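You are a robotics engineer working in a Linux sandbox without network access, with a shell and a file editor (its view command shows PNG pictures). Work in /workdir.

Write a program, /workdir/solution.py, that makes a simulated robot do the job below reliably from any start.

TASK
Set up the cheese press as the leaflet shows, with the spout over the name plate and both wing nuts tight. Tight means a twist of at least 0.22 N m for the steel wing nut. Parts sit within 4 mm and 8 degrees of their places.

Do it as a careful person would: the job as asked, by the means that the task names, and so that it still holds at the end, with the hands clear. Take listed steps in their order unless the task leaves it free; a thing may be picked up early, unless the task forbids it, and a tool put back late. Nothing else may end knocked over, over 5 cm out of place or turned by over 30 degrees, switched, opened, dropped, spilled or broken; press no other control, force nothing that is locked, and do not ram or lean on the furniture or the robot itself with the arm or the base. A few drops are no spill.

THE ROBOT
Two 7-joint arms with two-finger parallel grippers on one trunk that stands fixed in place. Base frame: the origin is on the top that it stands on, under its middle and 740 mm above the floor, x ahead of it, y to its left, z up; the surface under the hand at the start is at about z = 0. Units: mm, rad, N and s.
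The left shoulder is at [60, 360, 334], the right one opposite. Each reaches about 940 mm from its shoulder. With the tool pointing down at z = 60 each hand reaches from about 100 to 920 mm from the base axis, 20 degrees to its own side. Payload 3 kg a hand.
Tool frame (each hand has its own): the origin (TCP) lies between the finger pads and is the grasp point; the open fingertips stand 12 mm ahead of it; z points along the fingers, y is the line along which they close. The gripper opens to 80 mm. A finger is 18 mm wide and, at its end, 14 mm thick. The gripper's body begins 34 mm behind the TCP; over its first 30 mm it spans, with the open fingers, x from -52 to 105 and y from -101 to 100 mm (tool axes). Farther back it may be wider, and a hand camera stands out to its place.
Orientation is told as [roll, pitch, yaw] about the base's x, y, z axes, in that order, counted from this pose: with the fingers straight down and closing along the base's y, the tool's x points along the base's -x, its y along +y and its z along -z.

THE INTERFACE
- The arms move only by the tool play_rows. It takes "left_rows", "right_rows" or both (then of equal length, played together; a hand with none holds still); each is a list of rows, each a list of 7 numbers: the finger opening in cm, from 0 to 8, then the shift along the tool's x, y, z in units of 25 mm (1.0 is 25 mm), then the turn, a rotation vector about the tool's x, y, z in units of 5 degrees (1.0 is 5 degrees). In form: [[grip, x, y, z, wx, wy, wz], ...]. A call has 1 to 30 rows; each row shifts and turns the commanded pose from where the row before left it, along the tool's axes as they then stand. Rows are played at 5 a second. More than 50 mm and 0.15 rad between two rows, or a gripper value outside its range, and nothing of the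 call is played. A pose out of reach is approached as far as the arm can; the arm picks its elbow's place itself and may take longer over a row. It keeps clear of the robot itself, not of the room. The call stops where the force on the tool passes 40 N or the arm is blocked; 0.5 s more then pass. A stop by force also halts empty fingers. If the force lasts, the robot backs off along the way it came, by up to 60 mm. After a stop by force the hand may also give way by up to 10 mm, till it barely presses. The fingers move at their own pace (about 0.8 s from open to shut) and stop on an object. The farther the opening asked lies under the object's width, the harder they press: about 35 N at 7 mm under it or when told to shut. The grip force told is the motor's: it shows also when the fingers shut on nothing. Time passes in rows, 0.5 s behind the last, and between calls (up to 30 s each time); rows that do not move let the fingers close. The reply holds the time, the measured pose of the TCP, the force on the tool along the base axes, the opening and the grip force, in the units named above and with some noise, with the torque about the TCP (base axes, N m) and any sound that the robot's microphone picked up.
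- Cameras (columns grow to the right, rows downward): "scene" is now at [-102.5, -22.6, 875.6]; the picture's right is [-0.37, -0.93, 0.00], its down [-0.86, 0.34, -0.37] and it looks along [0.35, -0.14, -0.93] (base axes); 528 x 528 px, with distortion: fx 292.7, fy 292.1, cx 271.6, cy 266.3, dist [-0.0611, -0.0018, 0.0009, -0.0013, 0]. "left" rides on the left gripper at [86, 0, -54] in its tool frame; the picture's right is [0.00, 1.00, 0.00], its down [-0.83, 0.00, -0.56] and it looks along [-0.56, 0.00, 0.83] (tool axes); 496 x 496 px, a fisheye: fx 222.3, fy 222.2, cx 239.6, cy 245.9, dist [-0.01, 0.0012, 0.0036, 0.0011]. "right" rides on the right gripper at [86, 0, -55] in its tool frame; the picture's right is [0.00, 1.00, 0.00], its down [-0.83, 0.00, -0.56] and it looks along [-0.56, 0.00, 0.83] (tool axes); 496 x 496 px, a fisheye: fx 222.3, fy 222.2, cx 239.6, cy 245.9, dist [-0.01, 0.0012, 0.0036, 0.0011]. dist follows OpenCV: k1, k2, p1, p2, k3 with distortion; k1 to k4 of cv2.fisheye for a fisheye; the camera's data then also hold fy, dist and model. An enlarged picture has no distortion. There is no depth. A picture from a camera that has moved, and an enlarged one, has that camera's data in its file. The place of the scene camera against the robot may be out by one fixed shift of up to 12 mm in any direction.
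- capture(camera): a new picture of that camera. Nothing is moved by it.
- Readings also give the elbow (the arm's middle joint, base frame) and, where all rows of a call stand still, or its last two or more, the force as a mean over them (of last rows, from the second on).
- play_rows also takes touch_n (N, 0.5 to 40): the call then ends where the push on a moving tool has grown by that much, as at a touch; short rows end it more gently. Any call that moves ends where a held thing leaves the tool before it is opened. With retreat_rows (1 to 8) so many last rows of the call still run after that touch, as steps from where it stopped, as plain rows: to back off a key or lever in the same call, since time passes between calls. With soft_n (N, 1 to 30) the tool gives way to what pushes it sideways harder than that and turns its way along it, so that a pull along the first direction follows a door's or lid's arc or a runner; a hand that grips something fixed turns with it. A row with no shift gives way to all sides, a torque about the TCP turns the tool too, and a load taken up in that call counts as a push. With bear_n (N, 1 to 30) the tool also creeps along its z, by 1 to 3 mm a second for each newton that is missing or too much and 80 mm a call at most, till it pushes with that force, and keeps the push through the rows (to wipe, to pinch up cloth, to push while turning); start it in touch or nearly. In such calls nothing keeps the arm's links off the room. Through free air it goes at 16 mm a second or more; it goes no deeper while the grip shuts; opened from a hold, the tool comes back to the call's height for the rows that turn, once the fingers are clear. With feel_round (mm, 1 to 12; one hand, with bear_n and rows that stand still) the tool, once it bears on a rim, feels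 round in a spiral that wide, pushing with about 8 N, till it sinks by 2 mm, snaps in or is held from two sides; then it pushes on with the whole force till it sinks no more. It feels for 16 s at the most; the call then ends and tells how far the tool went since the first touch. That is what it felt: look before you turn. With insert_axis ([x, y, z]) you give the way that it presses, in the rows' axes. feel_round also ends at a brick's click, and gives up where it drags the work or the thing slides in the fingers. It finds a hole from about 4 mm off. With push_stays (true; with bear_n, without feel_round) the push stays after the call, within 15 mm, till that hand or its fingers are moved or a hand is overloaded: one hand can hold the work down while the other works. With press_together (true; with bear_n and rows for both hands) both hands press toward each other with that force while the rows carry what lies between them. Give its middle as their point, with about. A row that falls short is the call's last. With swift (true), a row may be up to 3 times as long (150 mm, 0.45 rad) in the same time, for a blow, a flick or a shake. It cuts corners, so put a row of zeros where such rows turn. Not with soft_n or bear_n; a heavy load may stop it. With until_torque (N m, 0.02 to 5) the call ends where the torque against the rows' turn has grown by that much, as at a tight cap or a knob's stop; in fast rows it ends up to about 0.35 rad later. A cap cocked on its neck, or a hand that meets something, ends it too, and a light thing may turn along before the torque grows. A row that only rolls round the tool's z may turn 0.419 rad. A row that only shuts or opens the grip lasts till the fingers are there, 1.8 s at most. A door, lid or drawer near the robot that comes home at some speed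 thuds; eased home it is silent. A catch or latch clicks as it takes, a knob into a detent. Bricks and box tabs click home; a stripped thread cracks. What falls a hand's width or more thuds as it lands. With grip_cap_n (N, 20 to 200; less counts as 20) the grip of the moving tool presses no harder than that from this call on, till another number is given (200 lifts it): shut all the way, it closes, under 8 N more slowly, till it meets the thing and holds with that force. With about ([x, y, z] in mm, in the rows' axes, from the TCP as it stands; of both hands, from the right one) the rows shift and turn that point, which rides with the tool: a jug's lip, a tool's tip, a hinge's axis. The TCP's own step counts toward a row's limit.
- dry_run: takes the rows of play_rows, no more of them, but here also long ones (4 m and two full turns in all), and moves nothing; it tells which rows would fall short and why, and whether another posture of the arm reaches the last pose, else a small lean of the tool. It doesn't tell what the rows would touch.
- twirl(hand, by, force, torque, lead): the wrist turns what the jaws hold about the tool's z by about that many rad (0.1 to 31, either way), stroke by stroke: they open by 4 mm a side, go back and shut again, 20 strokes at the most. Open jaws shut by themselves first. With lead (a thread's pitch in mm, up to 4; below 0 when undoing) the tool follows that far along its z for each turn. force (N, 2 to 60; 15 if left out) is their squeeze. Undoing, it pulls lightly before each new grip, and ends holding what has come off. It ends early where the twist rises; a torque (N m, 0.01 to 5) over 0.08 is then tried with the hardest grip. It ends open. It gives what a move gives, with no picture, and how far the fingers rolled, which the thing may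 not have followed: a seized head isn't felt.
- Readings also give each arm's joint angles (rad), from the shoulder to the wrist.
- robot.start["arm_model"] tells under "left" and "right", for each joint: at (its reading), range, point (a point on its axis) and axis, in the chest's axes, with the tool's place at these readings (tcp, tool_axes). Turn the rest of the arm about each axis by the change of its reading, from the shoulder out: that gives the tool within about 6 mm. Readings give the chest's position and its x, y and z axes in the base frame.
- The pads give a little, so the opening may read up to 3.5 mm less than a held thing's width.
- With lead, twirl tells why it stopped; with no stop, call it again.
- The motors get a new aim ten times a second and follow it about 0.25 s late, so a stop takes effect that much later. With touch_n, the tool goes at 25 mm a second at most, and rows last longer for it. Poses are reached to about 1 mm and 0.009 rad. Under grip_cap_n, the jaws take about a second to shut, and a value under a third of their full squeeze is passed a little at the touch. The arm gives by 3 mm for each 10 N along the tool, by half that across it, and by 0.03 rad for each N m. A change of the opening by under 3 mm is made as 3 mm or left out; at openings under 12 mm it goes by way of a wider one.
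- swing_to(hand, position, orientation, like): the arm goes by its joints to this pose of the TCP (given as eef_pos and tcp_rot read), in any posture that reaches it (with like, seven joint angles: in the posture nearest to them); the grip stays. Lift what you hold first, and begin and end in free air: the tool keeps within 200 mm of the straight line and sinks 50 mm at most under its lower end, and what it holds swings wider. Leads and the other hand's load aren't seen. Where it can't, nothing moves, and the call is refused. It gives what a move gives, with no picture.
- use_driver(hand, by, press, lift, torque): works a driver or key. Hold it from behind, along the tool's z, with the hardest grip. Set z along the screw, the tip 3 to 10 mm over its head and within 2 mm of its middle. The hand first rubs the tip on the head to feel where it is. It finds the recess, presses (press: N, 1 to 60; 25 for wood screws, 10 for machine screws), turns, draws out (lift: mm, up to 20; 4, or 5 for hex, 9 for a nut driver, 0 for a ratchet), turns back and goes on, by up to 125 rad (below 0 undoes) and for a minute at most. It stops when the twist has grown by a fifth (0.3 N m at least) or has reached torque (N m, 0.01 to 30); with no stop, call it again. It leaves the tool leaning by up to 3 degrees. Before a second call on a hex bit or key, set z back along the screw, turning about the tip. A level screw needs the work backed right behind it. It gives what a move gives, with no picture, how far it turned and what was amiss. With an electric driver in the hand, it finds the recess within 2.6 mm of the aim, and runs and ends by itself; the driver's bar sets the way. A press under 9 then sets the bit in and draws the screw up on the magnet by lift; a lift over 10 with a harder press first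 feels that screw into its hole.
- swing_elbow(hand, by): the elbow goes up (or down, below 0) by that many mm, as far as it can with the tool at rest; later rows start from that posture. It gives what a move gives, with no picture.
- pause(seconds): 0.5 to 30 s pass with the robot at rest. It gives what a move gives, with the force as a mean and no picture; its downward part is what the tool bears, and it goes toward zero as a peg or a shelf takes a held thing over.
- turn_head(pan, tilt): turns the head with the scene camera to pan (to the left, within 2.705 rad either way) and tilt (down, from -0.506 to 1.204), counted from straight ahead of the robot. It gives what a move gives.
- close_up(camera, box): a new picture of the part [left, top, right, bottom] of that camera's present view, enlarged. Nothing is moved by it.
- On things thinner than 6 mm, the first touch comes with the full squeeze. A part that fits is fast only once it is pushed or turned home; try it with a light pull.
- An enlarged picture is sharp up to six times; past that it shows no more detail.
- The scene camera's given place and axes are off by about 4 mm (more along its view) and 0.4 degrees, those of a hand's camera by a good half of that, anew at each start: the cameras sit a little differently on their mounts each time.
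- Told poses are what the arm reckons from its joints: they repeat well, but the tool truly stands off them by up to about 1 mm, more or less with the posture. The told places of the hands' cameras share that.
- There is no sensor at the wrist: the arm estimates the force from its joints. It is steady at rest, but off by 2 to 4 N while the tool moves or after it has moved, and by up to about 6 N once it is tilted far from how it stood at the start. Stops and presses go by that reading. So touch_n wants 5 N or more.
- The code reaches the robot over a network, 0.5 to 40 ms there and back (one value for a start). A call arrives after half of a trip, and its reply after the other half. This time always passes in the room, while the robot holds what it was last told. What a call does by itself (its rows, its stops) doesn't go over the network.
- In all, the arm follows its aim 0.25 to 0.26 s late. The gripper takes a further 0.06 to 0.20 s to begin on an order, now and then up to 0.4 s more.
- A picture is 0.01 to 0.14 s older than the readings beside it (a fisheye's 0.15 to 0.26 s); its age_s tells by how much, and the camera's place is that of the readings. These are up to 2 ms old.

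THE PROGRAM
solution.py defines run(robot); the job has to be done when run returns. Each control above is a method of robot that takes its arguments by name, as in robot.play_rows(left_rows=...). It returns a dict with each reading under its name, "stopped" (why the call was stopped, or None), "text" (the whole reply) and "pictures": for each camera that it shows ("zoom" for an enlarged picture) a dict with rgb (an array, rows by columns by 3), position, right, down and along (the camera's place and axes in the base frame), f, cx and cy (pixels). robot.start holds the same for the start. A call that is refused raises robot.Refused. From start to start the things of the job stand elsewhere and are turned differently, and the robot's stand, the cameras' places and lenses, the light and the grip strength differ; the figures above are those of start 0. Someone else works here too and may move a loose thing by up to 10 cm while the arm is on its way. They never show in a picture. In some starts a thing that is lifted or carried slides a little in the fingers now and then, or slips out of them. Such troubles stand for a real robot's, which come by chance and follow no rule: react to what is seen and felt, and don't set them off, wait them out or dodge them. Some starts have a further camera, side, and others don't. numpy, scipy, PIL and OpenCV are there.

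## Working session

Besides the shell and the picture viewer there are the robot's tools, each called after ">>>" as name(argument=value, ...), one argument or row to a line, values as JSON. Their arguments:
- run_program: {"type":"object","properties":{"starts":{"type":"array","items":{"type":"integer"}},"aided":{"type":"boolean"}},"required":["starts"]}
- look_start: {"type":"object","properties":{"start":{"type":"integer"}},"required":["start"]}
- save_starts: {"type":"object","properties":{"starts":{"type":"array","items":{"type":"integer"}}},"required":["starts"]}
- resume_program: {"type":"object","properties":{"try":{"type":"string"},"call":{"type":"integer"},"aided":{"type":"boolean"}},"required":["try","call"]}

Start 0 reads:
time: 0.0
left_eef_pos: [586.4, 100.4, 343.3]
left_tcp_rot: [0.0, 0.0, 0.002]
left_wrist_force: [0.0, 0.0, 0.0]
left_wrist_torque: [0.0, 0.0, 0.0]
left_finger_gap: 80.0
left_grasp_force: 0.0
left_joint angles: [0.4, 0.11, 0.061, 1.901, -0.007, 1.131, 0.464]
left_elbow: [165.0, 310.0, 638.8]
right_eef_pos: [460.8, -488.6, 299.1]
right_tcp_rot: [-0.002, 0.0, 0.002]
right_wrist_force: [0.0, 0.0, 0.0]
right_wrist_torque: [0.0, 0.0, 0.0]
right_finger_gap: 80.0
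right_grasp_force: 0.0
right_joint angles: [-0.326, -0.344, 0.016, 2.527, 0.005, 0.958, -0.316]
right_elbow: [32.9, -349.9, 659.2]
chest position: [0.0, -0.2, 334.2]
chest axes: [[1.0, 0.0004, 0.0], [-0.0004, 1.0, 0.0], [0.0, 0.0, 1.0]]
head pan, tilt: [-0.375, 1.187]
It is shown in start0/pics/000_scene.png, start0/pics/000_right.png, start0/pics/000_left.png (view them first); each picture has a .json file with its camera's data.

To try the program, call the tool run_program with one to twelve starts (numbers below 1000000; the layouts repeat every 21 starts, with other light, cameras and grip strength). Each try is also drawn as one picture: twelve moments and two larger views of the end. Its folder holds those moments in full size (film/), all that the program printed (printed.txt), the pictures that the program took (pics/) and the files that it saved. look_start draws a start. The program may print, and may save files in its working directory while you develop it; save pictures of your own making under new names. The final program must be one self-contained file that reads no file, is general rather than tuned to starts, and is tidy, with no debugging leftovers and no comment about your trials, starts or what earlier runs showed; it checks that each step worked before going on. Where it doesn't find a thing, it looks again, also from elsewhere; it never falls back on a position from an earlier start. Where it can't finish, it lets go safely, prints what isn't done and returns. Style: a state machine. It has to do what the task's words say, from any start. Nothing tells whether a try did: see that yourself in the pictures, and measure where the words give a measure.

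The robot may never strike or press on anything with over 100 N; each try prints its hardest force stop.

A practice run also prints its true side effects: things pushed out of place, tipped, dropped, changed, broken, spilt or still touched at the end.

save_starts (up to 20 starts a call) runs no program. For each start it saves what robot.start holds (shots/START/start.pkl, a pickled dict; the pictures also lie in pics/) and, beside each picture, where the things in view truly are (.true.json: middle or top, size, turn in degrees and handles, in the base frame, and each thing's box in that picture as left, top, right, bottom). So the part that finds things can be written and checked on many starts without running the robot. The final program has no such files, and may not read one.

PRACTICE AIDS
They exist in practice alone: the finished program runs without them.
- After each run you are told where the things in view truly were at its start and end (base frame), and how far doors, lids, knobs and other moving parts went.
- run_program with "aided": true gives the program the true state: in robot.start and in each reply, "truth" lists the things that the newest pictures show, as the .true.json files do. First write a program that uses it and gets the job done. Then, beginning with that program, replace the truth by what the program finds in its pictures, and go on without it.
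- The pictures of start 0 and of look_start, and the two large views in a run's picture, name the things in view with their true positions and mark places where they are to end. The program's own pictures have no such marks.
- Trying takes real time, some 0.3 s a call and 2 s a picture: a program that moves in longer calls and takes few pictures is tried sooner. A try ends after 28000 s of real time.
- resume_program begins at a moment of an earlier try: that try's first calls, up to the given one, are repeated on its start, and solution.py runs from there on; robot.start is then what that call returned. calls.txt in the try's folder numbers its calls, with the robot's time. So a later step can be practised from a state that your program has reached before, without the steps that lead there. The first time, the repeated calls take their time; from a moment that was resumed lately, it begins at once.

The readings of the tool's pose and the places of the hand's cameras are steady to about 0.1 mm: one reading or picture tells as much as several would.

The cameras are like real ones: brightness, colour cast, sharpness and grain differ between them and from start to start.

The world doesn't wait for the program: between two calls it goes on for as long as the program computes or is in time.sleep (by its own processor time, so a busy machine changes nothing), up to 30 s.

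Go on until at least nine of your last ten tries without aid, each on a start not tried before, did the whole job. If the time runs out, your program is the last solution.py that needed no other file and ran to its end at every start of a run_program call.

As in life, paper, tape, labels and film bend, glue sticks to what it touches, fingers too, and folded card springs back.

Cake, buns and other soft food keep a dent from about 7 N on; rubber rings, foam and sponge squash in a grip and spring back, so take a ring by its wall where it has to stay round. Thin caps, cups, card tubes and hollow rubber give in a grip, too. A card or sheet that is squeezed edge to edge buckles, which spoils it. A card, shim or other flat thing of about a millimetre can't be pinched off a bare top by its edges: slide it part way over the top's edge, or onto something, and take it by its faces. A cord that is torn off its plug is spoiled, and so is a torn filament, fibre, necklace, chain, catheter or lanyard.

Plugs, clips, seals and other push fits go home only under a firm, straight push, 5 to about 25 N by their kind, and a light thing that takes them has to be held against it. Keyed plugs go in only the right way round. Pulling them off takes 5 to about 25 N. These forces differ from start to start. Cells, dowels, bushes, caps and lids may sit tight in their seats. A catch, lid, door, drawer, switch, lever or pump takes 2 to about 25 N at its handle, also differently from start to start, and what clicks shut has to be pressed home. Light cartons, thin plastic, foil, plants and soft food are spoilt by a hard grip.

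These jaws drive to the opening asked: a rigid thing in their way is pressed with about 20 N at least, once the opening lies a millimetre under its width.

```bash
cd /workdir; ls -laR . | head -60; cat start0/pics/*.json; nproc; free -g; python3 -V
```

```text
.:
total 16
drwxr-xr-x  4 agent agent 4096 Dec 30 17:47 .
drwxr-xr-x 22 root  root  4096 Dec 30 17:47 ..
drwxr-xr-x  2 agent agent 4096 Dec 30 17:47 pics
drwxr-xr-x  3 agent agent 4096 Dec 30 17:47 start0

./pics:
total 8
drwxr-xr-x 2 agent agent 4096 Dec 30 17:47 .
drwxr-xr-x 4 agent agent 4096 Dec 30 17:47 ..

./start0:
total 12
drwxr-xr-x 3 agent agent 4096 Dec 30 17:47 .
drwxr-xr-x 4 agent agent 4096 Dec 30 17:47 ..
drwxr-xr-x 2 agent agent 4096 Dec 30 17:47 pics

./start0/pics:
total 1080
drwxr-xr-x 2 agent agent   4096 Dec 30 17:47 .
drwxr-xr-x 3 agent agent   4096 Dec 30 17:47 ..
-rw-r--r-- 1 agent agent    265 Jan  1  1970 000_left.json
-rw-r--r-- 1 agent agent 288051 Jan  1  1970 000_left.png
-rw-r--r-- 1 agent agent    268 Jan  1  1970 000_right.json
-rw-r--r-- 1 agent agent 361952 Jan  1  1970 000_right.png
-rw-r--r-- 1 agent agent    276 Jan  1  1970 000_scene.json
-rw-r--r-- 1 agent agent 428292 Jan  1  1970 000_scene.png
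{"position": [500.9, 100.8, 397.4], "right": [-0.0011, 1.0, -0.0017], "down": [0.8264, 0.0018, 0.563], "along": [0.563, -0.0008, -0.8264], "f": 222.3, "cx": 239.6, "cy": 245.9, "fy": 222.2, "dist": [-0.01, 0.0012, 0.0036, 0.0011], "model": "fisheye", "age_s": 0.22}{"position": [375.3, -489.3, 353.3], "right": [-0.0019, 1.0, -0.0028], "down": [0.8263, 0.0031, 0.5633], "along": [0.5634, -0.0012, -0.8263], "f": 222.3, "cx": 239.6, "cy": 245.9, "fy": 222.2, "dist": [-0.01, 0.0012, 0.0036, 0.0011], "model": "fisheye", "age_s": 0.21}{"position": [-102.5, -22.6, 875.6], "right": [-0.3662, -0.9305, 0.0], "down": [-0.8631, 0.3397, -0.3738], "along": [0.3479, -0.1369, -0.9275], "f": 292.7, "cx": 271.6, "cy": 266.3, "fy": 292.1, "dist": [-0.0611, -0.0018, 0.0009, -0.0013, 0], "model": "radial", "age_s": 0.05}2
               total        used        free      shared  buff/cache   available
Mem:               3           0           3           0           0           3
Swap:              0           0           0
Python 3.13.15
```

View /workdir/start0/pics/000_scene.png

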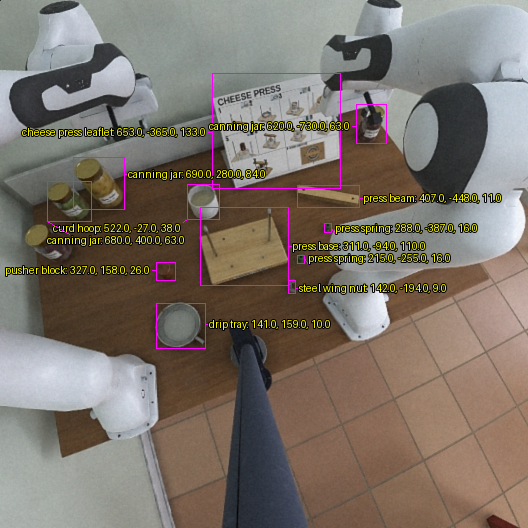

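View /workdir/start0/pics/000_right.png

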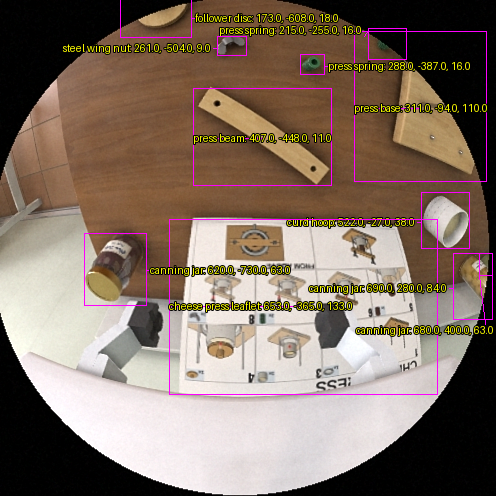

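View /workdir/start0/pics/000_left.png

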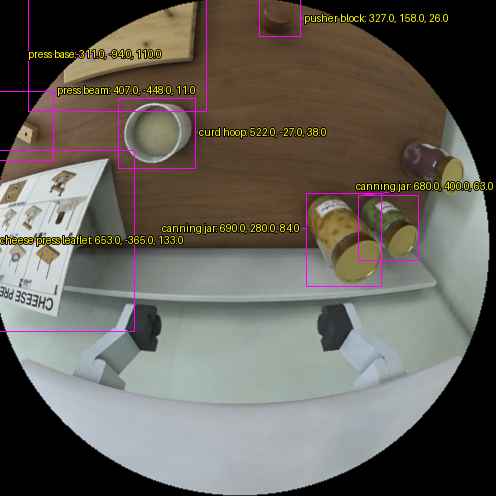

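>>> save_starts(
  starts=[0,1,2,3,4,5,6,7,8,9,10,11,12,13,14,15,16,17,18,19],
)

```text
shots/0: start.pkl, pics/000_scene.true.json, pics/000_right.true.json, pics/000_left.true.json
shots/1: start.pkl, pics/000_scene.true.json, pics/000_right.true.json, pics/000_left.true.json
shots/2: start.pkl, pics/000_scene.true.json, pics/000_right.true.json, pics/000_left.true.json
shots/3: start.pkl, pics/000_scene.true.json, pics/000_right.true.json, pics/000_left.true.json
shots/4: start.pkl, pics/000_scene.true.json, pics/000_right.true.json, pics/000_left.true.json
shots/5: start.pkl, pics/000_scene.true.json, pics/000_right.true.json, pics/000_left.true.json
shots/6: start.pkl, pics/000_scene.true.json, pics/000_right.true.json, pics/000_left.true.json
shots/7: start.pkl, pics/000_scene.true.json, pics/000_right.true.json, pics/000_left.true.json
shots/8: start.pkl, pics/000_scene.true.json, pics/000_right.true.json, pics/000_left.true.json
shots/9: start.pkl, pics/000_scene.true.json, pics/000_right.true.json, pics/000_left.true.json
shots/10: start.pkl, pics/000_scene.true.json, pics/000_right.true.json, pics/000_left.true.json
shots/11: start.pkl, pics/000_scene.true.json, pics/000_right.true.json, pics/000_left.true.json
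shots/12: start.pkl, pics/000_scene.true.json, pics/000_right.true.json, pics/000_left.true.json
shots/13: start.pkl, pics/000_scene.true.json, pics/000_right.true.json, pics/000_left.true.json
shots/14: start.pkl, pics/000_scene.true.json, pics/000_right.true.json, pics/000_left.true.json
shots/15: start.pkl, pics/000_scene.true.json, pics/000_right.true.json, pics/000_left.true.json
shots/16: start.pkl, pics/000_scene.true.json, pics/000_right.true.json, pics/000_left.true.json
shots/17: start.pkl, pics/000_scene.true.json, pics/000_right.true.json, pics/000_left.true.json
shots/18: start.pkl, pics/000_scene.true.json, pics/000_right.true.json, pics/000_left.true.json
shots/19: start.pkl, pics/000_scene.true.json, pics/000_right.true.json, pics/000_left.true.json
```

```bash
cd /workdir; cat > solution.py <<'EOF'
import pickle
from PIL import Image
def run(robot):
    print(robot.start.keys())
    print(robot.start.get('text'))
    print(robot.start.get('truth'))
    print(robot.start.get('arm_model'))
    print([m for m in dir(robot) if not m.startswith('_')])
    r = robot.close_up(camera='scene', box=[205,65,345,205])
    print(r['text'])
    print({k:(v if k!='rgb' else v.shape) for k,v in r['pictures']['zoom'].items()})
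    r = robot.close_up(camera='right', box=[180,210,430,400])
    r = robot.close_up(camera='scene', box=[195,195,305,305])
    r = robot.close_up(camera='scene', box=[145,290,215,360])
    r = robot.close_up(camera='right', box=[200,20,340,100])
EOF
```

```text
(no output)
```

>>> run_program(
  starts=[0],
  aided=true,
)

```text
start 0: the program ran to its end; ended at 0 s after 5 calls; force stops 0; side effects: none; picture: runs/002_start0/film.png
truly, at the start (base frame, mm): press base middle [311.0, -94.0, 110.0], turned -93.0 degrees; drip tray middle [141.0, 159.0, 10.0], turned -54.0 degrees; curd hoop middle [522.0, -27.0, 38.0], turned 119.0 degrees; follower disc middle [173.0, -608.0, 18.0], turned -178.0 degrees; pusher block middle [327.0, 158.0, 26.0], turned -165.0 degrees; press beam middle [407.0, -448.0, 11.0], turned 57.0 degrees; press spring middle [288.0, -387.0, 16.0], turned 48.0 degrees; press spring middle [215.0, -255.0, 16.0], turned 158.0 degrees; steel wing nut middle [142.0, -194.0, 9.0], turned -22.0 degrees; steel wing nut middle [261.0, -504.0, 9.0], turned 119.0 degrees; cheese press leaflet middle [653.0, -365.0, 133.0], turned -91.0 degrees; canning jar middle [690.0, 280.0, 84.0], turned -76.0 degrees; canning jar middle [620.0, -730.0, 63.0], turned -104.0 degrees; canning jar middle [680.0, 400.0, 63.0], turned -90.0 degrees
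truly, at the end (base frame, mm): press base middle [311.0, -94.0, 110.0], turned -93.0 degrees; drip tray middle [141.0, 159.0, 10.0], turned -54.0 degrees; curd hoop middle [522.0, -27.0, 38.0], turned 119.0 degrees; follower disc middle [173.0, -608.0, 18.0], turned -178.0 degrees; pusher block middle [327.0, 158.0, 26.0], turned -165.0 degrees; press beam middle [407.0, -448.0, 11.0], turned 57.0 degrees; press spring middle [288.0, -387.0, 16.0], turned 48.0 degrees; press spring middle [215.0, -255.0, 16.0], turned 158.0 degrees; steel wing nut middle [142.0, -194.0, 9.0], turned -22.0 degrees; steel wing nut middle [261.0, -504.0, 9.0], turned 119.0 degrees; cheese press leaflet middle [653.0, -365.0, 133.0], turned -91.0 degrees; canning jar middle [690.0, 280.0, 84.0], turned -76.0 degrees; canning jar middle [620.0, -730.0, 63.0], turned -104.0 degrees; canning jar middle [680.0, 400.0, 63.0], turned -90.0 degrees
[42.0, 17.0, 23.0], 'yaw': 119.0, 'tilt': 90, 'foot_top_z': [0.0, 17.0]}, {'name': 'cheese press leaflet', 'centre': [653.0, -365.0, 133.0], 'size': [420.0, 193.0, 265.0], 'yaw': -91.0, 'tilt': 0, 'foot_top_z': [0.0, 265.0]}, {'name': 'canning jar', 'centre': [690.0, 280.0, 84.0], 'size': [90.0, 90.0, 168.0], 'yaw': -76.0, 'tilt': 0, 'foot_top_z': [0.0, 168.0]}, {'name': 'canning jar', 'centre': [620.0, -730.0, 63.0], 'size': [80.0, 80.0, 125.0], 'yaw': -104.0, 'tilt': 0, 'foot_top_z': [0.0, 125.0]}, {'name': 'canning jar', 'centre': [680.0, 400.0, 63.0], 'size': [80.0, 80.0, 125.0], 'yaw': -90.0, 'tilt': 0, 'foot_top_z': [0.0, 125.0]}]
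{'left': {'at': [0.39916, 0.10978, 0.06161, 1.90119, -0.00733, 1.1308, 0.46408], 'range': [[-2.86234, 2.86234], [-1.72788, 1.72788], [-2.86234, 2.86234], [0.10472, 3.03687], [-2.86234, 2.86234], [-0.57596, 3.12414], [-3.64774, 2.07694]], 'point': [[60.0, 360.0, 0.0], [60.0, 360.0, 0.0], [91.9, 346.5, 314.1], [165.4, 310.1, 305.1], [507.8, 139.6, 216.2], [507.8, 139.6, 216.2], [586.5, 100.2, 109.2]], 'axis': [[0.0, 0.0, -1.0], [0.3886, 0.9214, 0.0], [-0.101, 0.0426, -0.994], [0.4442, 0.8959, -0.0067], [-0.8093, 0.4045, 0.4259], [0.4471, 0.8945, -0.0001], [0.0, 0.0001, 1.0]], 'slides': [False, False, False, False, False, False, False], 'tcp': [586.5, 100.2, 9.2], 'tool_axes': [[-1.0, -0.0006, 0.0], [-0.0006, 1.0, -0.0001], [0.0, -0.0001, -1.0]]}, 'right': {'at': [-0.32603, -0.34348, 0.01484, 2.52636, 0.00506, 0.95836, -0.31625], 'range': [[-2.86234, 2.86234], [-1.72788, 1.72788], [-2.86234, 2.86234], [0.10472, 3.03687], [-2.86234, 2.86234], [-0.57596, 3.12414], [-3.64774, 2.07694]], 'point': [[60.0, -360.0, 0.0], [60.0, -360.0, 0.0], [-40.8, -325.9, 297.6], [33.2, -349.6, 325.4], [377.1, -461.4, 172.2], [377.1, -461.4, 172.2], [460.8, -488.7, 65.2]], 'axis': [[0.0, 0.0, 1.0], [0.3203, 0.9473, 0.0], [-0.319, 0.1079, 0.9416], [0.307, 0.9517, -0.005], [0.778, -0.254, -0.5746], [0.3097, 0.9508, -0.0009], [-0.0001, -0.0009, -1.0]], 'slides': [False, False, False, False, False, False, False], 'tcp': [460.8, -488.8, -34.8], 'tool_axes': [[-1.0, -0.0013, 0.0001], [-0.0013, 1.0, -0.0009], [-0.0001, -0.0009, -1.0]]}}
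['Refused', 'start']
3.56 times; it has an f, cx and cy of its own
{'position': array([-102.5,  -22.6,  875.6]), 'right': array([-0.3665, -0.9304,  0.    ]), 'down': array([-0.863 ,  0.3399, -0.3738]), 'along': array([ 0.3478, -0.137 , -0.9275]), 'f': 1042.7, 'cx': 250.2, 'cy': 747.5, 'age_s': 0.057, 'rgb': (528, 528, 3)}
```

```bash
cd /workdir; ls -R runs | head -50; cat runs/002_start0/printed.txt | cut -c1-3500; cat runs/002_start0/calls.txt
```

```text
runs:
002_start0

runs/002_start0:
calls.txt
film
film.png
pics
printed.txt
solution.py

runs/002_start0/film:
00_0s.png
01_0s.png
02_0s.png
03_0s.png
04_0s.png
05_0s.png
06_0s.png
07_0s.png
08_0s.png
09_0s.png
10_0s.png
11_0s.png

runs/002_start0/pics:
000_left.json
000_left.png
000_right.json
000_right.png
000_scene.json
000_scene.png
001_zoom.json
001_zoom.png
002_zoom.json
002_zoom.png
003_zoom.json
003_zoom.png
004_zoom.json
004_zoom.png
005_zoom.json
005_zoom.png
dict_keys(['stopped', 'text', 'time', 'left_eef_pos', 'left_tcp_rot', 'left_wrist_force', 'left_wrist_torque', 'left_finger_gap', 'left_grasp_force', 'left_joint angles', 'left_elbow', 'right_eef_pos', 'right_tcp_rot', 'right_wrist_force', 'right_wrist_torque', 'right_finger_gap', 'right_grasp_force', 'right_joint angles', 'right_elbow', 'chest position', 'chest axes', 'head pan, tilt', 'truth', 'pictures', 'arm_model'])
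time: 0.0
left_eef_pos: [586.4, 100.4, 343.3]
left_tcp_rot: [0.0, 0.0, 0.002]
left_wrist_force: [0.0, 0.0, 0.0]
left_wrist_torque: [0.0, 0.0, 0.0]
left_finger_gap: 80.0
left_grasp_force: 0.0
left_joint angles: [0.4, 0.11, 0.061, 1.901, -0.007, 1.131, 0.464]
left_elbow: [165.0, 310.0, 638.8]
right_eef_pos: [460.8, -488.6, 299.1]
right_tcp_rot: [-0.002, 0.0, 0.002]
right_wrist_force: [0.0, 0.0, 0.0]
right_wrist_torque: [0.0, 0.0, 0.0]
right_finger_gap: 80.0
right_grasp_force: 0.0
right_joint angles: [-0.326, -0.344, 0.016, 2.527, 0.005, 0.958, -0.316]
right_elbow: [32.9, -349.9, 659.2]
chest position: [0.0, -0.2, 334.2]
chest axes: [[1.0, 0.0004, 0.0], [-0.0004, 1.0, 0.0], [0.0, 0.0, 1.0]]
head pan, tilt: [-0.375, 1.187]
[{'name': 'press base', 'centre': [311.0, -94.0, 110.0], 'size': [250.0, 170.0, 220.0], 'yaw': -93.0, 'tilt': 0, 'foot_top_z': [0.0, 220.0]}, {'name': 'drip tray', 'centre': [141.0, 159.0, 10.0], 'size': [132.0, 160.0, 20.0], 'yaw': -54.0, 'tilt': 0, 'foot_top_z': [0.0, 20.0]}, {'name': 'curd hoop', 'centre': [522.0, -27.0, 38.0], 'size': [92.0, 92.0, 75.0], 'yaw': 119.0, 'tilt': 0, 'foot_top_z': [0.0, 75.0]}, {'name': 'follower disc', 'centre': [173.0, -608.0, 18.0], 'size': [83.0, 83.0, 35.0], 'yaw': -178.0, 'tilt': 0, 'foot_top_z': [0.0, 35.0]}, {'name': 'pusher block', 'centre': [327.0, 158.0, 26.0], 'size': [42.0, 42.0, 52.0], 'yaw': -165.0, 'tilt': 0, 'foot_top_z': [0.0, 52.0]}, {'name': 'press beam', 'centre': [407.0, -448.0, 11.0], 'size': [220.0, 34.0, 22.0], 'yaw': 57.0, 'tilt': 0, 'foot_top_z': [0.0, 22.0]}, {'name': 'press spring', 'centre': [288.0, -387.0, 16.0], 'size': [18.0, 18.0, 32.0], 'yaw': 48.0, 'tilt': 0, 'foot_top_z': [0.0, 32.0]}, {'name': 'press spring', 'centre': [215.0, -255.0, 16.0], 'size': [18.0, 18.0, 32.0], 'yaw': 158.0, 'tilt':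 0, 'foot_top_z': [0.0, 32.0]}, {'name': 'steel wing nut', 'centre': [142.0, -194.0, 9.0], 'size': [42.0, 17.0, 23.0], 'yaw': -22.0, 'tilt': 90, 'foot_top_z': [0.0, 17.0]}, {'name': 'steel wing nut', 'centre': [261.0, -504.0, 9.0], 'size': [42.0, 17.0, 23.0], 'yaw': 119.0, 'tilt': 90, 'foot_top_z': [0.0, 17.0]}, {'name': 'cheese press leaflet', 'centre': [653.0, -365.0, 133.0], 'size': [420.0, 193.0, 265.0], 'yaw': -91.0, 'tilt': 0, 'foot_top_z': [0.0, 265.0]}, {'name': 'canning jar', 'centre': [690.0, 280.0, 84.0], 'size': [90.0, 90.0, 168.0], 'yaw': -76.0, 'tilt': 0, 'foot_top_z': [0.0, 168.0]}, {'name': 'canning jar', 'centre': [620.0, -730.0, 63.0], 'size': [80.0, 80.0, 125.0], 'yaw': -104.0, 'tilt': 0, 'foot_top_z': [0.0, 125.0]}, {'name': 'canning jar', 'centre': [680.0, 400.0, 63.0], 'size': [80.0, 80.0, 125.0], 'yaw': -90.0, 'tilt': 0, 'foot_top_z': [0.0, 125.0]}]
{'left': {'at': [0.39916, 0.10978, 0.06161, 1.90119, -0.00733, 1.1308, 0.46408], 'range': [[-2.86234, 2.86234], [-1.72788, 1.72788], [-2.86234, 2.86234], [0.10472, 3.03687], [-2.86234, 2.86234], [-0.57596, 3.12414], [-3.64774, 2.07694]], 'point': [[60.0, 360.0, 0.0], [60.0, 360.0, 0.0], [91.9, 346.5, 314.1], [165.4, 310.1, 305.1], [507.8, 139.6, 216.2], [507.8, 139.6, 216.2], [586.5, 100.2, 109.2]], 'axis': [[0.0, 0.0, -1.0], [0.3886, 0.9214, 0.0], [-0.101, 0.0426, -0.994], [0.4442, 0.8959, -0.0067], [-0.8093, 0.4045, 0.4259], [0.4471, 0.8945, -0.0001], [0.0, 0.0001, 1.0]], 'slides': [False, False, False, False, False, False, False], 'tcp': [586.5, 100.2, 9.2], 'tool_axes': [[-1.0, -0.0006, 0.0], [-0.0006, 1.0, -0.0001], [0.0, -0.0001, -1.0]]}, 'right': {'at': [-0.32603, -0.34348, 0.01484, 2.52636, 0.00506, 0.95836, -0.31625], 'range': [[-2.86234, 2.86234], [-1.72788, 1.72788], [-2.86234, 2.86234], [0.10472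, 3.03687], [-2.86234, 2.86234], [-0.57596, 3.12414], [-3.64774, 2.07694]], 'point': [[60.0, -360.0, 0.0], [60.0, -360.0, 0.0], [-40.8, -325.9, 297.6], [33.2, -349.6, 325.4], [377.1, -461.4, 172.2], [377.1, -461.4, 172.2], [460.8, -488.7, 65.2]], 'axis': [[0.0, 0.0, 1.0], [0.3203, 0.9473, 0.0], [-0.319, 0.1079, 0.9416], [0.307, 0.9517, -0.005], [0.778, -0.254, -0.5746], [0.3097, 0.9508, -0.0009], [-0.0001, -0.0009, -1.0]], 'slides': [False, False, False, False, False, False, False], 'tcp': [460.8, -488.8, -34.8], 'tool_axes': [[-1.0, -0.0013, 0.0001], [-0.0013, 1.0, -0.0009], [-0.0001, -0.0009, -1.0]]}}
['Refused', 'start']
3.56 times; it has an f, cx and cy of its own
{'position': array([-102.5,  -22.6,  875.6]), 'right': array([-0.3665, -0.9304,  0.    ]), 'down': array([-0.863 ,  0.3399, -0.3738]), 'along': array([ 0.3478, -0.137 , -0.9275]), 'f': 1042.7, 'cx': 250.2, 'cy': 747.5, 'age_s': 0.057, 'rgb': (528, 528, 3)}
1 0.0 s close_up
2 0.1 s close_up
3 0.1 s close_up
4 0.1 s close_up
5 0.1 s close_up
```

View /workdir/runs/002_start0/film.png

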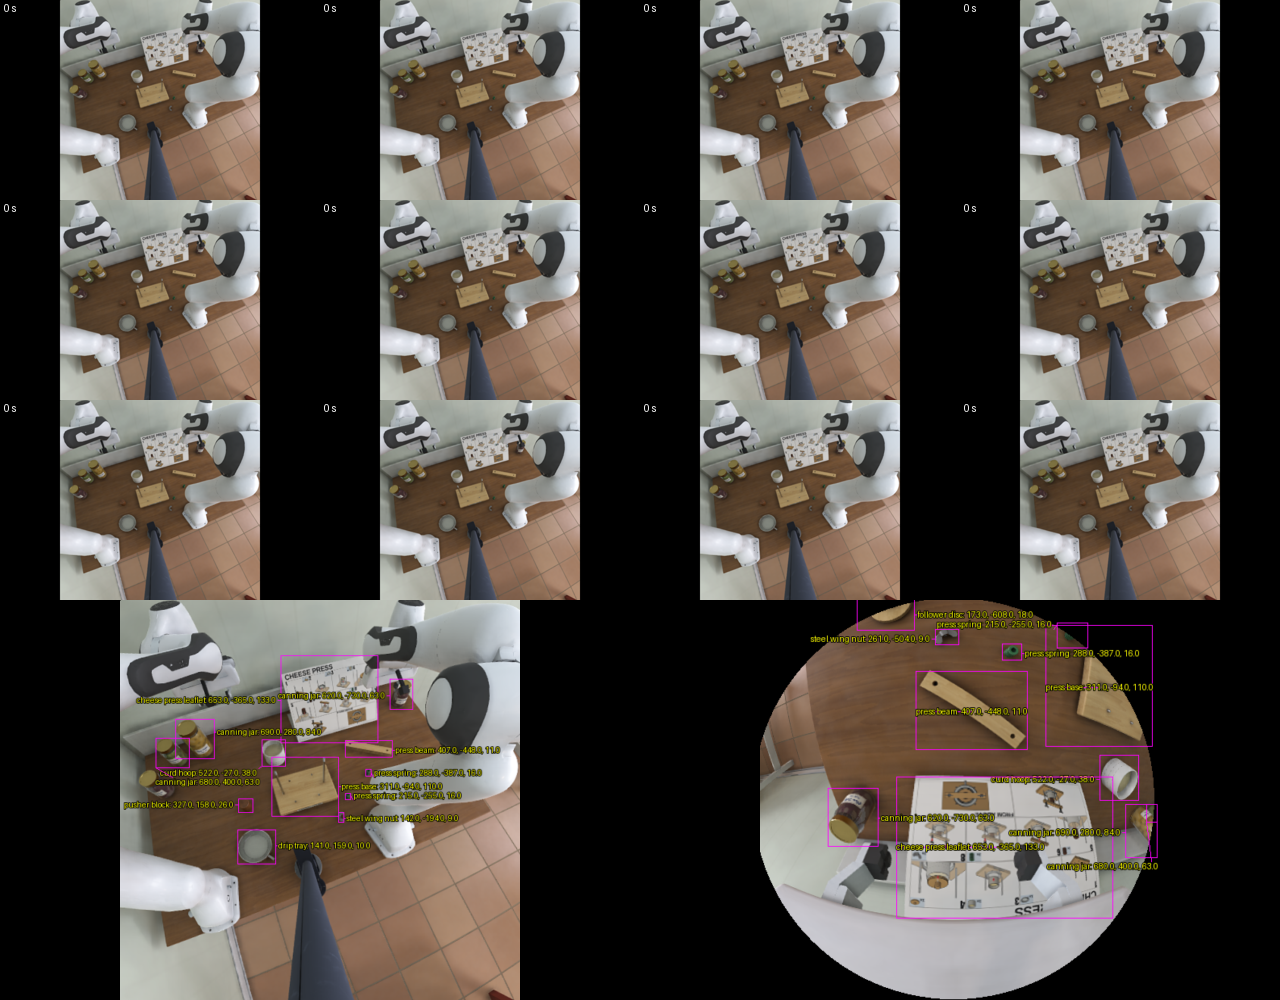

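View /workdir/runs/002_start0/pics/001_zoom.png

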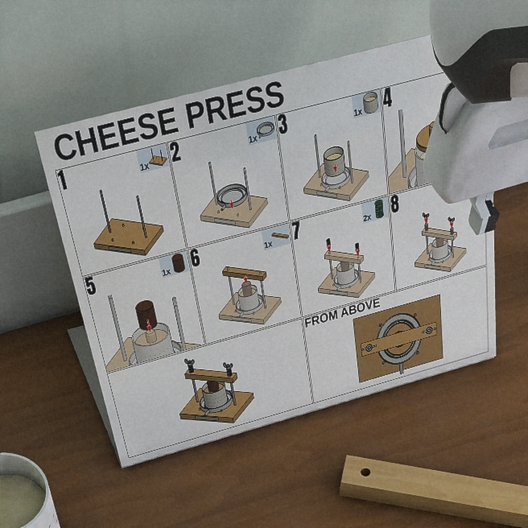

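View /workdir/runs/002_start0/pics/002_zoom.png

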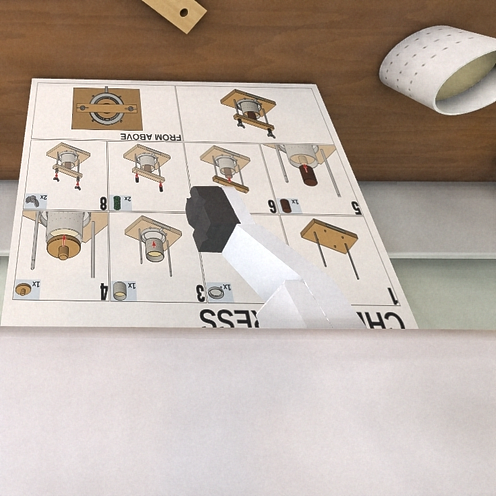

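View /workdir/runs/002_start0/pics/003_zoom.png

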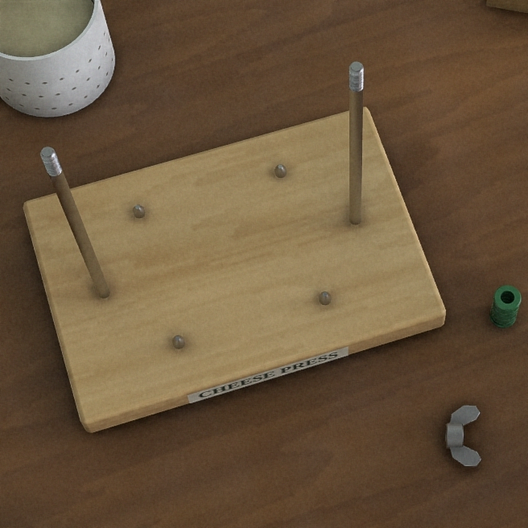

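View /workdir/runs/002_start0/pics/004_zoom.png

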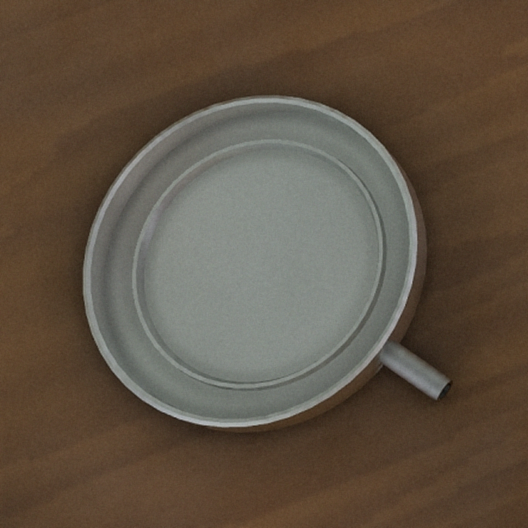

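View /workdir/runs/002_start0/pics/005_zoom.png

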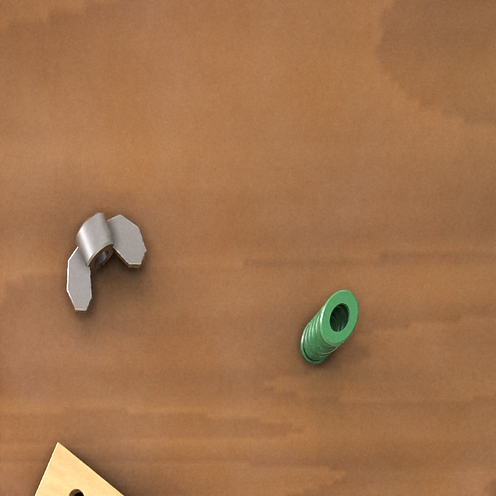

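```bash
cd /workdir; cat > summ.py <<'EOF'
import pickle, json, glob, numpy as np
for s in range(20):
    st = pickle.load(open(f'shots/{s}/start.pkl','rb'))
    things = {}
    for f in glob.glob(f'shots/{s}/pics/*.true.json'):
        d = json.load(open(f))
        for t in (d if isinstance(d,list) else d['things']):
            c = t.get('centre') or t.get('middle')
            things[(t['name'],tuple(c))] = t
    print('START',s, list(st['pictures'].keys()), 'head', st['head pan, tilt'], 'L',st['left_eef_pos'],'R',st['right_eef_pos'], 'chest', st['chest position'])
    for k,t in sorted(things.items()):
        print('   ',t['name'],[int(x) for x in k[1]],[int(x) for x in t['size']],t['yaw'],t.get('tilt'))
EOF
cat shots/0/pics/000_scene.true.json | head -c 1500; echo; python3 summ.py | head -120
```

```text
{"time_s": 0.0, "things": [{"name": "press base", "centre": [311.0, -94.0, 110.0], "size": [250.0, 170.0, 220.0], "yaw": -93.0, "tilt": 0, "foot_top_z": [0.0, 220.0], "box": [200, 207, 288, 285]}, {"name": "drip tray", "centre": [141.0, 159.0, 10.0], "size": [132.0, 160.0, 20.0], "yaw": -54.0, "tilt": 0, "foot_top_z": [0.0, 20.0], "box": [156, 303, 205, 348]}, {"name": "curd hoop", "centre": [522.0, -27.0, 38.0], "size": [92.0, 92.0, 75.0], "yaw": 119.0, "tilt": 0, "foot_top_z": [0.0, 75.0], "box": [187, 184, 219, 219]}, {"name": "follower disc", "centre": [173.0, -608.0, 18.0], "size": [83.0, 83.0, 35.0], "yaw": -178.0, "tilt": 0, "foot_top_z": [0.0, 35.0]}, {"name": "pusher block", "centre": [327.0, 158.0, 26.0], "size": [42.0, 42.0, 52.0], "yaw": -165.0, "tilt": 0, "foot_top_z": [0.0, 52.0], "box": [156, 262, 175, 280]}, {"name": "press beam", "centre": [407.0, -448.0, 11.0], "size": [220.0, 34.0, 22.0], "yaw": 57.0, "tilt": 0, "foot_top_z": [0.0, 22.0], "box":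 [297, 185, 359, 207]}, {"name": "press spring", "centre": [288.0, -387.0, 16.0], "size": [18.0, 18.0, 32.0], "yaw": 48.0, "tilt": 0, "foot_top_z": [0.0, 32.0], "box": [324, 223, 331, 232]}, {"name": "press spring", "centre": [215.0, -255.0, 16.0], "size": [18.0, 18.0, 32.0], "yaw": 158.0, "tilt": 0, "foot_top_z": [0.0, 32.0], "box": [297, 255, 304, 263]}, {"name": "steel wing nut", "centre": [142.0, -194.0, 9.0], "size": [42.0, 17.0, 23.0], "yaw": -22.0, "tilt": 90, "foot_top_z": [0.0, 17.0], "box": [288, 280, 295, 
START 0 ['scene', 'right', 'left'] head [-0.375, 1.187] L [586.4, 100.4, 343.3] R [460.8, -488.6, 299.1] chest [0.0, -0.2, 334.2]
    canning jar [620, -730, 63] [80, 80, 125] -104.0 0
    canning jar [680, 400, 63] [80, 80, 125] -90.0 0
    canning jar [690, 280, 84] [90, 90, 168] -76.0 0
    cheese press leaflet [653, -365, 133] [420, 193, 265] -91.0 0
    curd hoop [522, -27, 38] [92, 92, 75] 119.0 0
    drip tray [141, 159, 10] [132, 160, 20] -54.0 0
    follower disc [173, -608, 18] [83, 83, 35] -178.0 0
    press base [311, -94, 110] [250, 170, 220] -93.0 0
    press beam [407, -448, 11] [220, 34, 22] 57.0 0
    press spring [215, -255, 16] [18, 18, 32] 158.0 0
    press spring [288, -387, 16] [18, 18, 32] 48.0 0
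    pusher block [327, 158, 26] [42, 42, 52] -165.0 0
    steel wing nut [142, -194, 9] [42, 17, 23] -22.0 90
    steel wing nut [261, -504, 9] [42, 17, 23] 119.0 90
START 1 ['scene', 'right', 'left'] head [0.112, 1.197] L [554.1, 79.2, 286.3] R [364.9, -371.0, 344.8] chest [0.1, -0.2, 333.9]
    canning jar [620, -530, 63] [80, 80, 125] -104.0 0
    cheese press leaflet [647, -145, 133] [420, 193, 265] -85.0 0
    curd hoop [404, -172, 38] [92, 92, 75] -90.0 0
    drip tray [302, 370, 10] [132, 160, 20] 6.0 0
    follower disc [53, -178, 18] [83, 83, 35] -121.0 0
    press base [245, 73, 110] [250, 170, 220] -157.0 0
    press beam [262, -191, 11] [220, 34, 22] -99.0 0
    press spring [142, -185, 16] [18, 18, 32] -172.0 0
    press spring [145, -111, 16] [18, 18, 32] 16.0 0
    pusher block [469, 36, 26] [42, 42, 52] 97.0 0
    steel wing nut [313, -382, 9] [42, 17, 23] -15.0 90
    steel wing nut [351, -261, 9] [42, 17, 23] 82.0 90
START 2 ['scene', 'right', 'left'] head [-0.305, 1.096] L [484.6, -25.2, 278.5] R [427.4, -520.9, 313.8] chest [0.1, -0.2, 334.1]
    canning jar [620, -730, 63] [80, 80, 125] -104.0 0
    canning jar [690, 280, 84] [90, 90, 168] -76.0 0
    cheese press leaflet [625, -430, 133] [420, 193, 265] -99.0 0
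    curd hoop [415, -306, 38] [92, 92, 75] 151.0 0
    drip tray [237, 161, 10] [132, 160, 20] -107.0 0
    follower disc [427, -473, 18] [83, 83, 35] -86.0 0
    press base [323, -91, 110] [250, 170, 220] 180.0 0
    press beam [306, -595, 11] [220, 34, 22] 178.0 0
    press spring [14, -191, 16] [18, 18, 32] -29.0 0
    press spring [129, -505, 16] [18, 18, 32] -149.0 0
    pusher block [471, 132, 26] [42, 42, 52] 176.0 0
    steel wing nut [220, -527, 9] [42, 17, 23] -8.0 90
    steel wing nut [305, -285, 9] [42, 17, 23] 93.0 90
START 3 ['scene', 'right', 'left'] head [0.199, 1.002] L [505.7, 430.2, 292.6] R [553.0, -48.7, 329.2] chest [0.1, 0.1, 334.0]
    canning jar [540, 780, 63] [80, 80, 125] -104.0 0
    canning jar [680, 700, 63] [80, 80, 125] -90.0 0
    canning jar [690, 580, 84] [90, 90, 168] -76.0 0
    cheese press leaflet [634, 42, 133] [420, 193, 265] -91.0 0
    curd hoop [397, -50, 38] [92, 92, 75] -148.0 0
    drip tray [345, 408, 10] [132, 160, 20] 92.0 0
    follower disc [417, -185, 18] [83, 83, 35] 77.0 0
    press base [366, 195, 110] [250, 170, 220] -93.0 0
    press beam [239, -79, 11] [220, 34, 22] 97.0 0
    press spring [126, 103, 16] [18, 18, 32] -148.0 0
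    press spring [135, 166, 16] [18, 18, 32] 160.0 0
    pusher block [508, 292, 26] [42, 42, 52] -180.0 0
    steel wing nut [200, -295, 9] [42, 17, 23] -141.0 90
    steel wing nut [214, 134, 9] [42, 17, 23] -175.0 90
START 4 ['scene', 'right', 'left'] head [-0.464, 1.054] L [635.1, -4.1, 323.0] R [402.3, -484.2, 345.0] chest [-0.2, -0.1, 334.1]
    canning jar [680, 300, 63] [80, 80, 125] -90.0 0
    canning jar [690, 180, 84] [90, 90, 168] -76.0 0
    cheese press leaflet [633, -384, 133] [420, 193, 265] -86.0 0
    curd hoop [150, -212, 38] [92, 92, 75] 12.0 0
    drip tray [208, 60, 10] [132, 160, 20] 134.0 0
    follower disc [301, -404, 18] [83, 83, 35] 45.0 0
    press base [325, -199, 110] [250, 170, 220] 89.0 0
    press beam [170, -531, 11] [220, 34, 22] 82.0 0
    press spring [312, -578, 16] [18, 18, 32] -167.0 0
    press spring [393, -532, 16] [18, 18, 32] 68.0 0
    pusher block [461, -76, 26] [42, 42, 52] -37.0 0
    steel wing nut [214, -365, 9] [42, 17, 23] 95.0 90
    steel wing nut [328, -514, 9] [42, 17, 23] 4.0 90
START 5 ['scene', 'right', 'left'] head [0.429, 1.117] L [464.4, 516.4, 250.1] R [648.7, -21.3, 332.9] chest [0.0, -0.1, 334.0]
    canning jar [540, 880, 63] [80, 80, 125] -104.0 0
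    canning jar [620, -330, 63] [80, 80, 125] -104.0 0
    canning jar [680, 800, 63] [80, 80, 125] -90.0 0
    canning jar [690, 680, 84] [90, 90, 168] -76.0 0
    cheese press leaflet [613, 91, 133] [420, 193, 265] -82.0 0
    curd hoop [365, 9, 38] [92, 92, 75] -85.0 0
    drip tray [259, 558, 10] [132, 160, 20] -54.0 0
    follower disc [422, -153, 18] [83, 83, 35] 99.0 0
    press base [368, 265, 110] [250, 170, 220] -96.0 0
    press beam [135, -144, 11] [220, 34, 22] -114.0 0
    press spring [196, 99, 16] [18, 18, 32] 63.0 0
    press spring [235, 43, 16] [18, 18, 32] -42.0 0
    pusher block [514, 464, 26] [42, 42, 52] 154.0 0
    steel wing nut [83, 153, 9] [42, 17, 23] 136.0 90
    steel wing nut [283, -82, 9] [42, 17, 23] -85.0 90
START 6 ['scene', 'right', 'left'] head [0.414, 1.019] L [331.8, 433.2, 343.8] R [582.4, 69.4, 341.4] chest [0.0, 0.1, 333.8]
    cheese press leaflet [621, 24, 133] [420, 193, 265] -92.0 0
    curd hoop [372, 52, 38] [92, 92, 75] -92.0 0
    drip tray [148, 556, 10] [132, 160, 20] 18.0 0
    follower disc [446, -57, 18] [83, 83, 35] -86.0 0
    press base [482, 424, 110] [250, 170, 220] 103.0 0
    press beam [216, 6, 11] [220, 34, 22] -108.0 0
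    press spring [116, 158, 16] [18, 18, 32] 75.0 0
    press spring [315, 246, 16] [18, 18, 32] -147.0 0
    pusher block [451, 190, 26] [42, 42, 52] 27.0 0
    steel wing nut [228, -246, 9] [42, 17, 23] 65.0 90
    steel wing nut [285, -187, 9] [42, 17, 23] -5.0 90
START 7 ['scene', 'right', 'left'] head [0.035, 1.093] L [528.5, 208.9, 276.1] R [501.3, -249.9, 256.2] chest [-0.0, 0.0, 334.1]
    canning jar [620, -530, 63] [80, 80, 125] -104.0 0
    canning jar [690, 480, 84] [90, 90, 168] -76.0 0
    cheese press leaflet [617, -192, 133] [420, 193, 265] -87.0 0
    curd hoop [156, 8, 38] [92, 92, 75] -175.0 0
    drip tray [488, 326, 10] [132, 160, 20] -3.0 0
    follower disc [352, -332, 18] [83, 83, 35] 178.0 0
    press base [372, 57, 110] [250, 170, 220] -101.0 0
    press beam [439, -213, 11] [220, 34, 22] 90.0 0
    press spring [68, -104, 16] [18, 18, 32] 14.0 0
    press spring [351, -233, 16] [18, 18, 32] 72.0 0
    pusher block [196, 112, 26] [42, 42, 52] -167.0 0
    steel wing nut [256, -179, 9] [42, 17, 23] 43.0 90
    steel wing nut [318, -180, 9] [42, 17, 23] -104.0 90
START 8 ['scene', 'right', 'left'] head [-0.374, 1.141] L [511.6, -102.0, 265.3] R [461.4, -507.9, 287.4] chest [-0.2, 0.1, 333.8]
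    canning jar [620, -730, 63] [80, 80, 125] -104.0 0
    cheese press leaflet [602, -322, 133] [420, 193, 265] -82.0 0
    curd hoop [366, -308, 38] [92, 92, 75] -92.0 0
    drip tray [162, 152, 10] [132, 160, 20] 90.0 0
    follower disc [159, -543, 18] [83, 83, 35] -42.0 0
    press base [284, -100, 110] [250, 170, 220] 6.0 0
```

```bash
cd /workdir; cat > mont.py <<'EOF'
import sys, cv2, numpy as np
def montage(files, out, cols, size=None):
    ims=[]
    for f in files:
        im=cv2.imread(f) if isinstance(f,str) else f
        if size: im=cv2.resize(im,(size,size),interpolation=cv2.INTER_AREA)
        if isinstance(f,str):
            cv2.putText(im,'/'.join(f.split('/')[-3:]).replace('/pics','').replace('.png',''),(3,14),cv2.FONT_HERSHEY_SIMPLEX,0.45,(0,255,255),1)
        ims.append(im)
    h=max(i.shape[0] for i in ims); w=max(i.shape[1] for i in ims)
    rows=(len(ims)+cols-1)//cols
    M=np.zeros((rows*h,cols*w,3),np.uint8)
    for i,im in enumerate(ims):
        M[(i//cols)*h:(i//cols)*h+im.shape[0],(i%cols)*w:(i%cols)*w+im.shape[1]]=im
    cv2.imwrite(out,M)
if __name__=='__main__':
    montage(sys.argv[4:],sys.argv[1],int(sys.argv[2]),int(sys.argv[3]) or None)
EOF
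python3 mont.py pics/m1.png 3 0 $(for i in 1 2 3 4 5 6 7 8 9; do echo shots/$i/pics/000_scene.png; done); python3 mont.py pics/m2.png 4 440 $(for i in 10 11 12 13 14 15 16 17 18 19; do echo shots/$i/pics/000_scene.png; done); ls shots/*/pics | grep side | wc -l
```

```text
0
```

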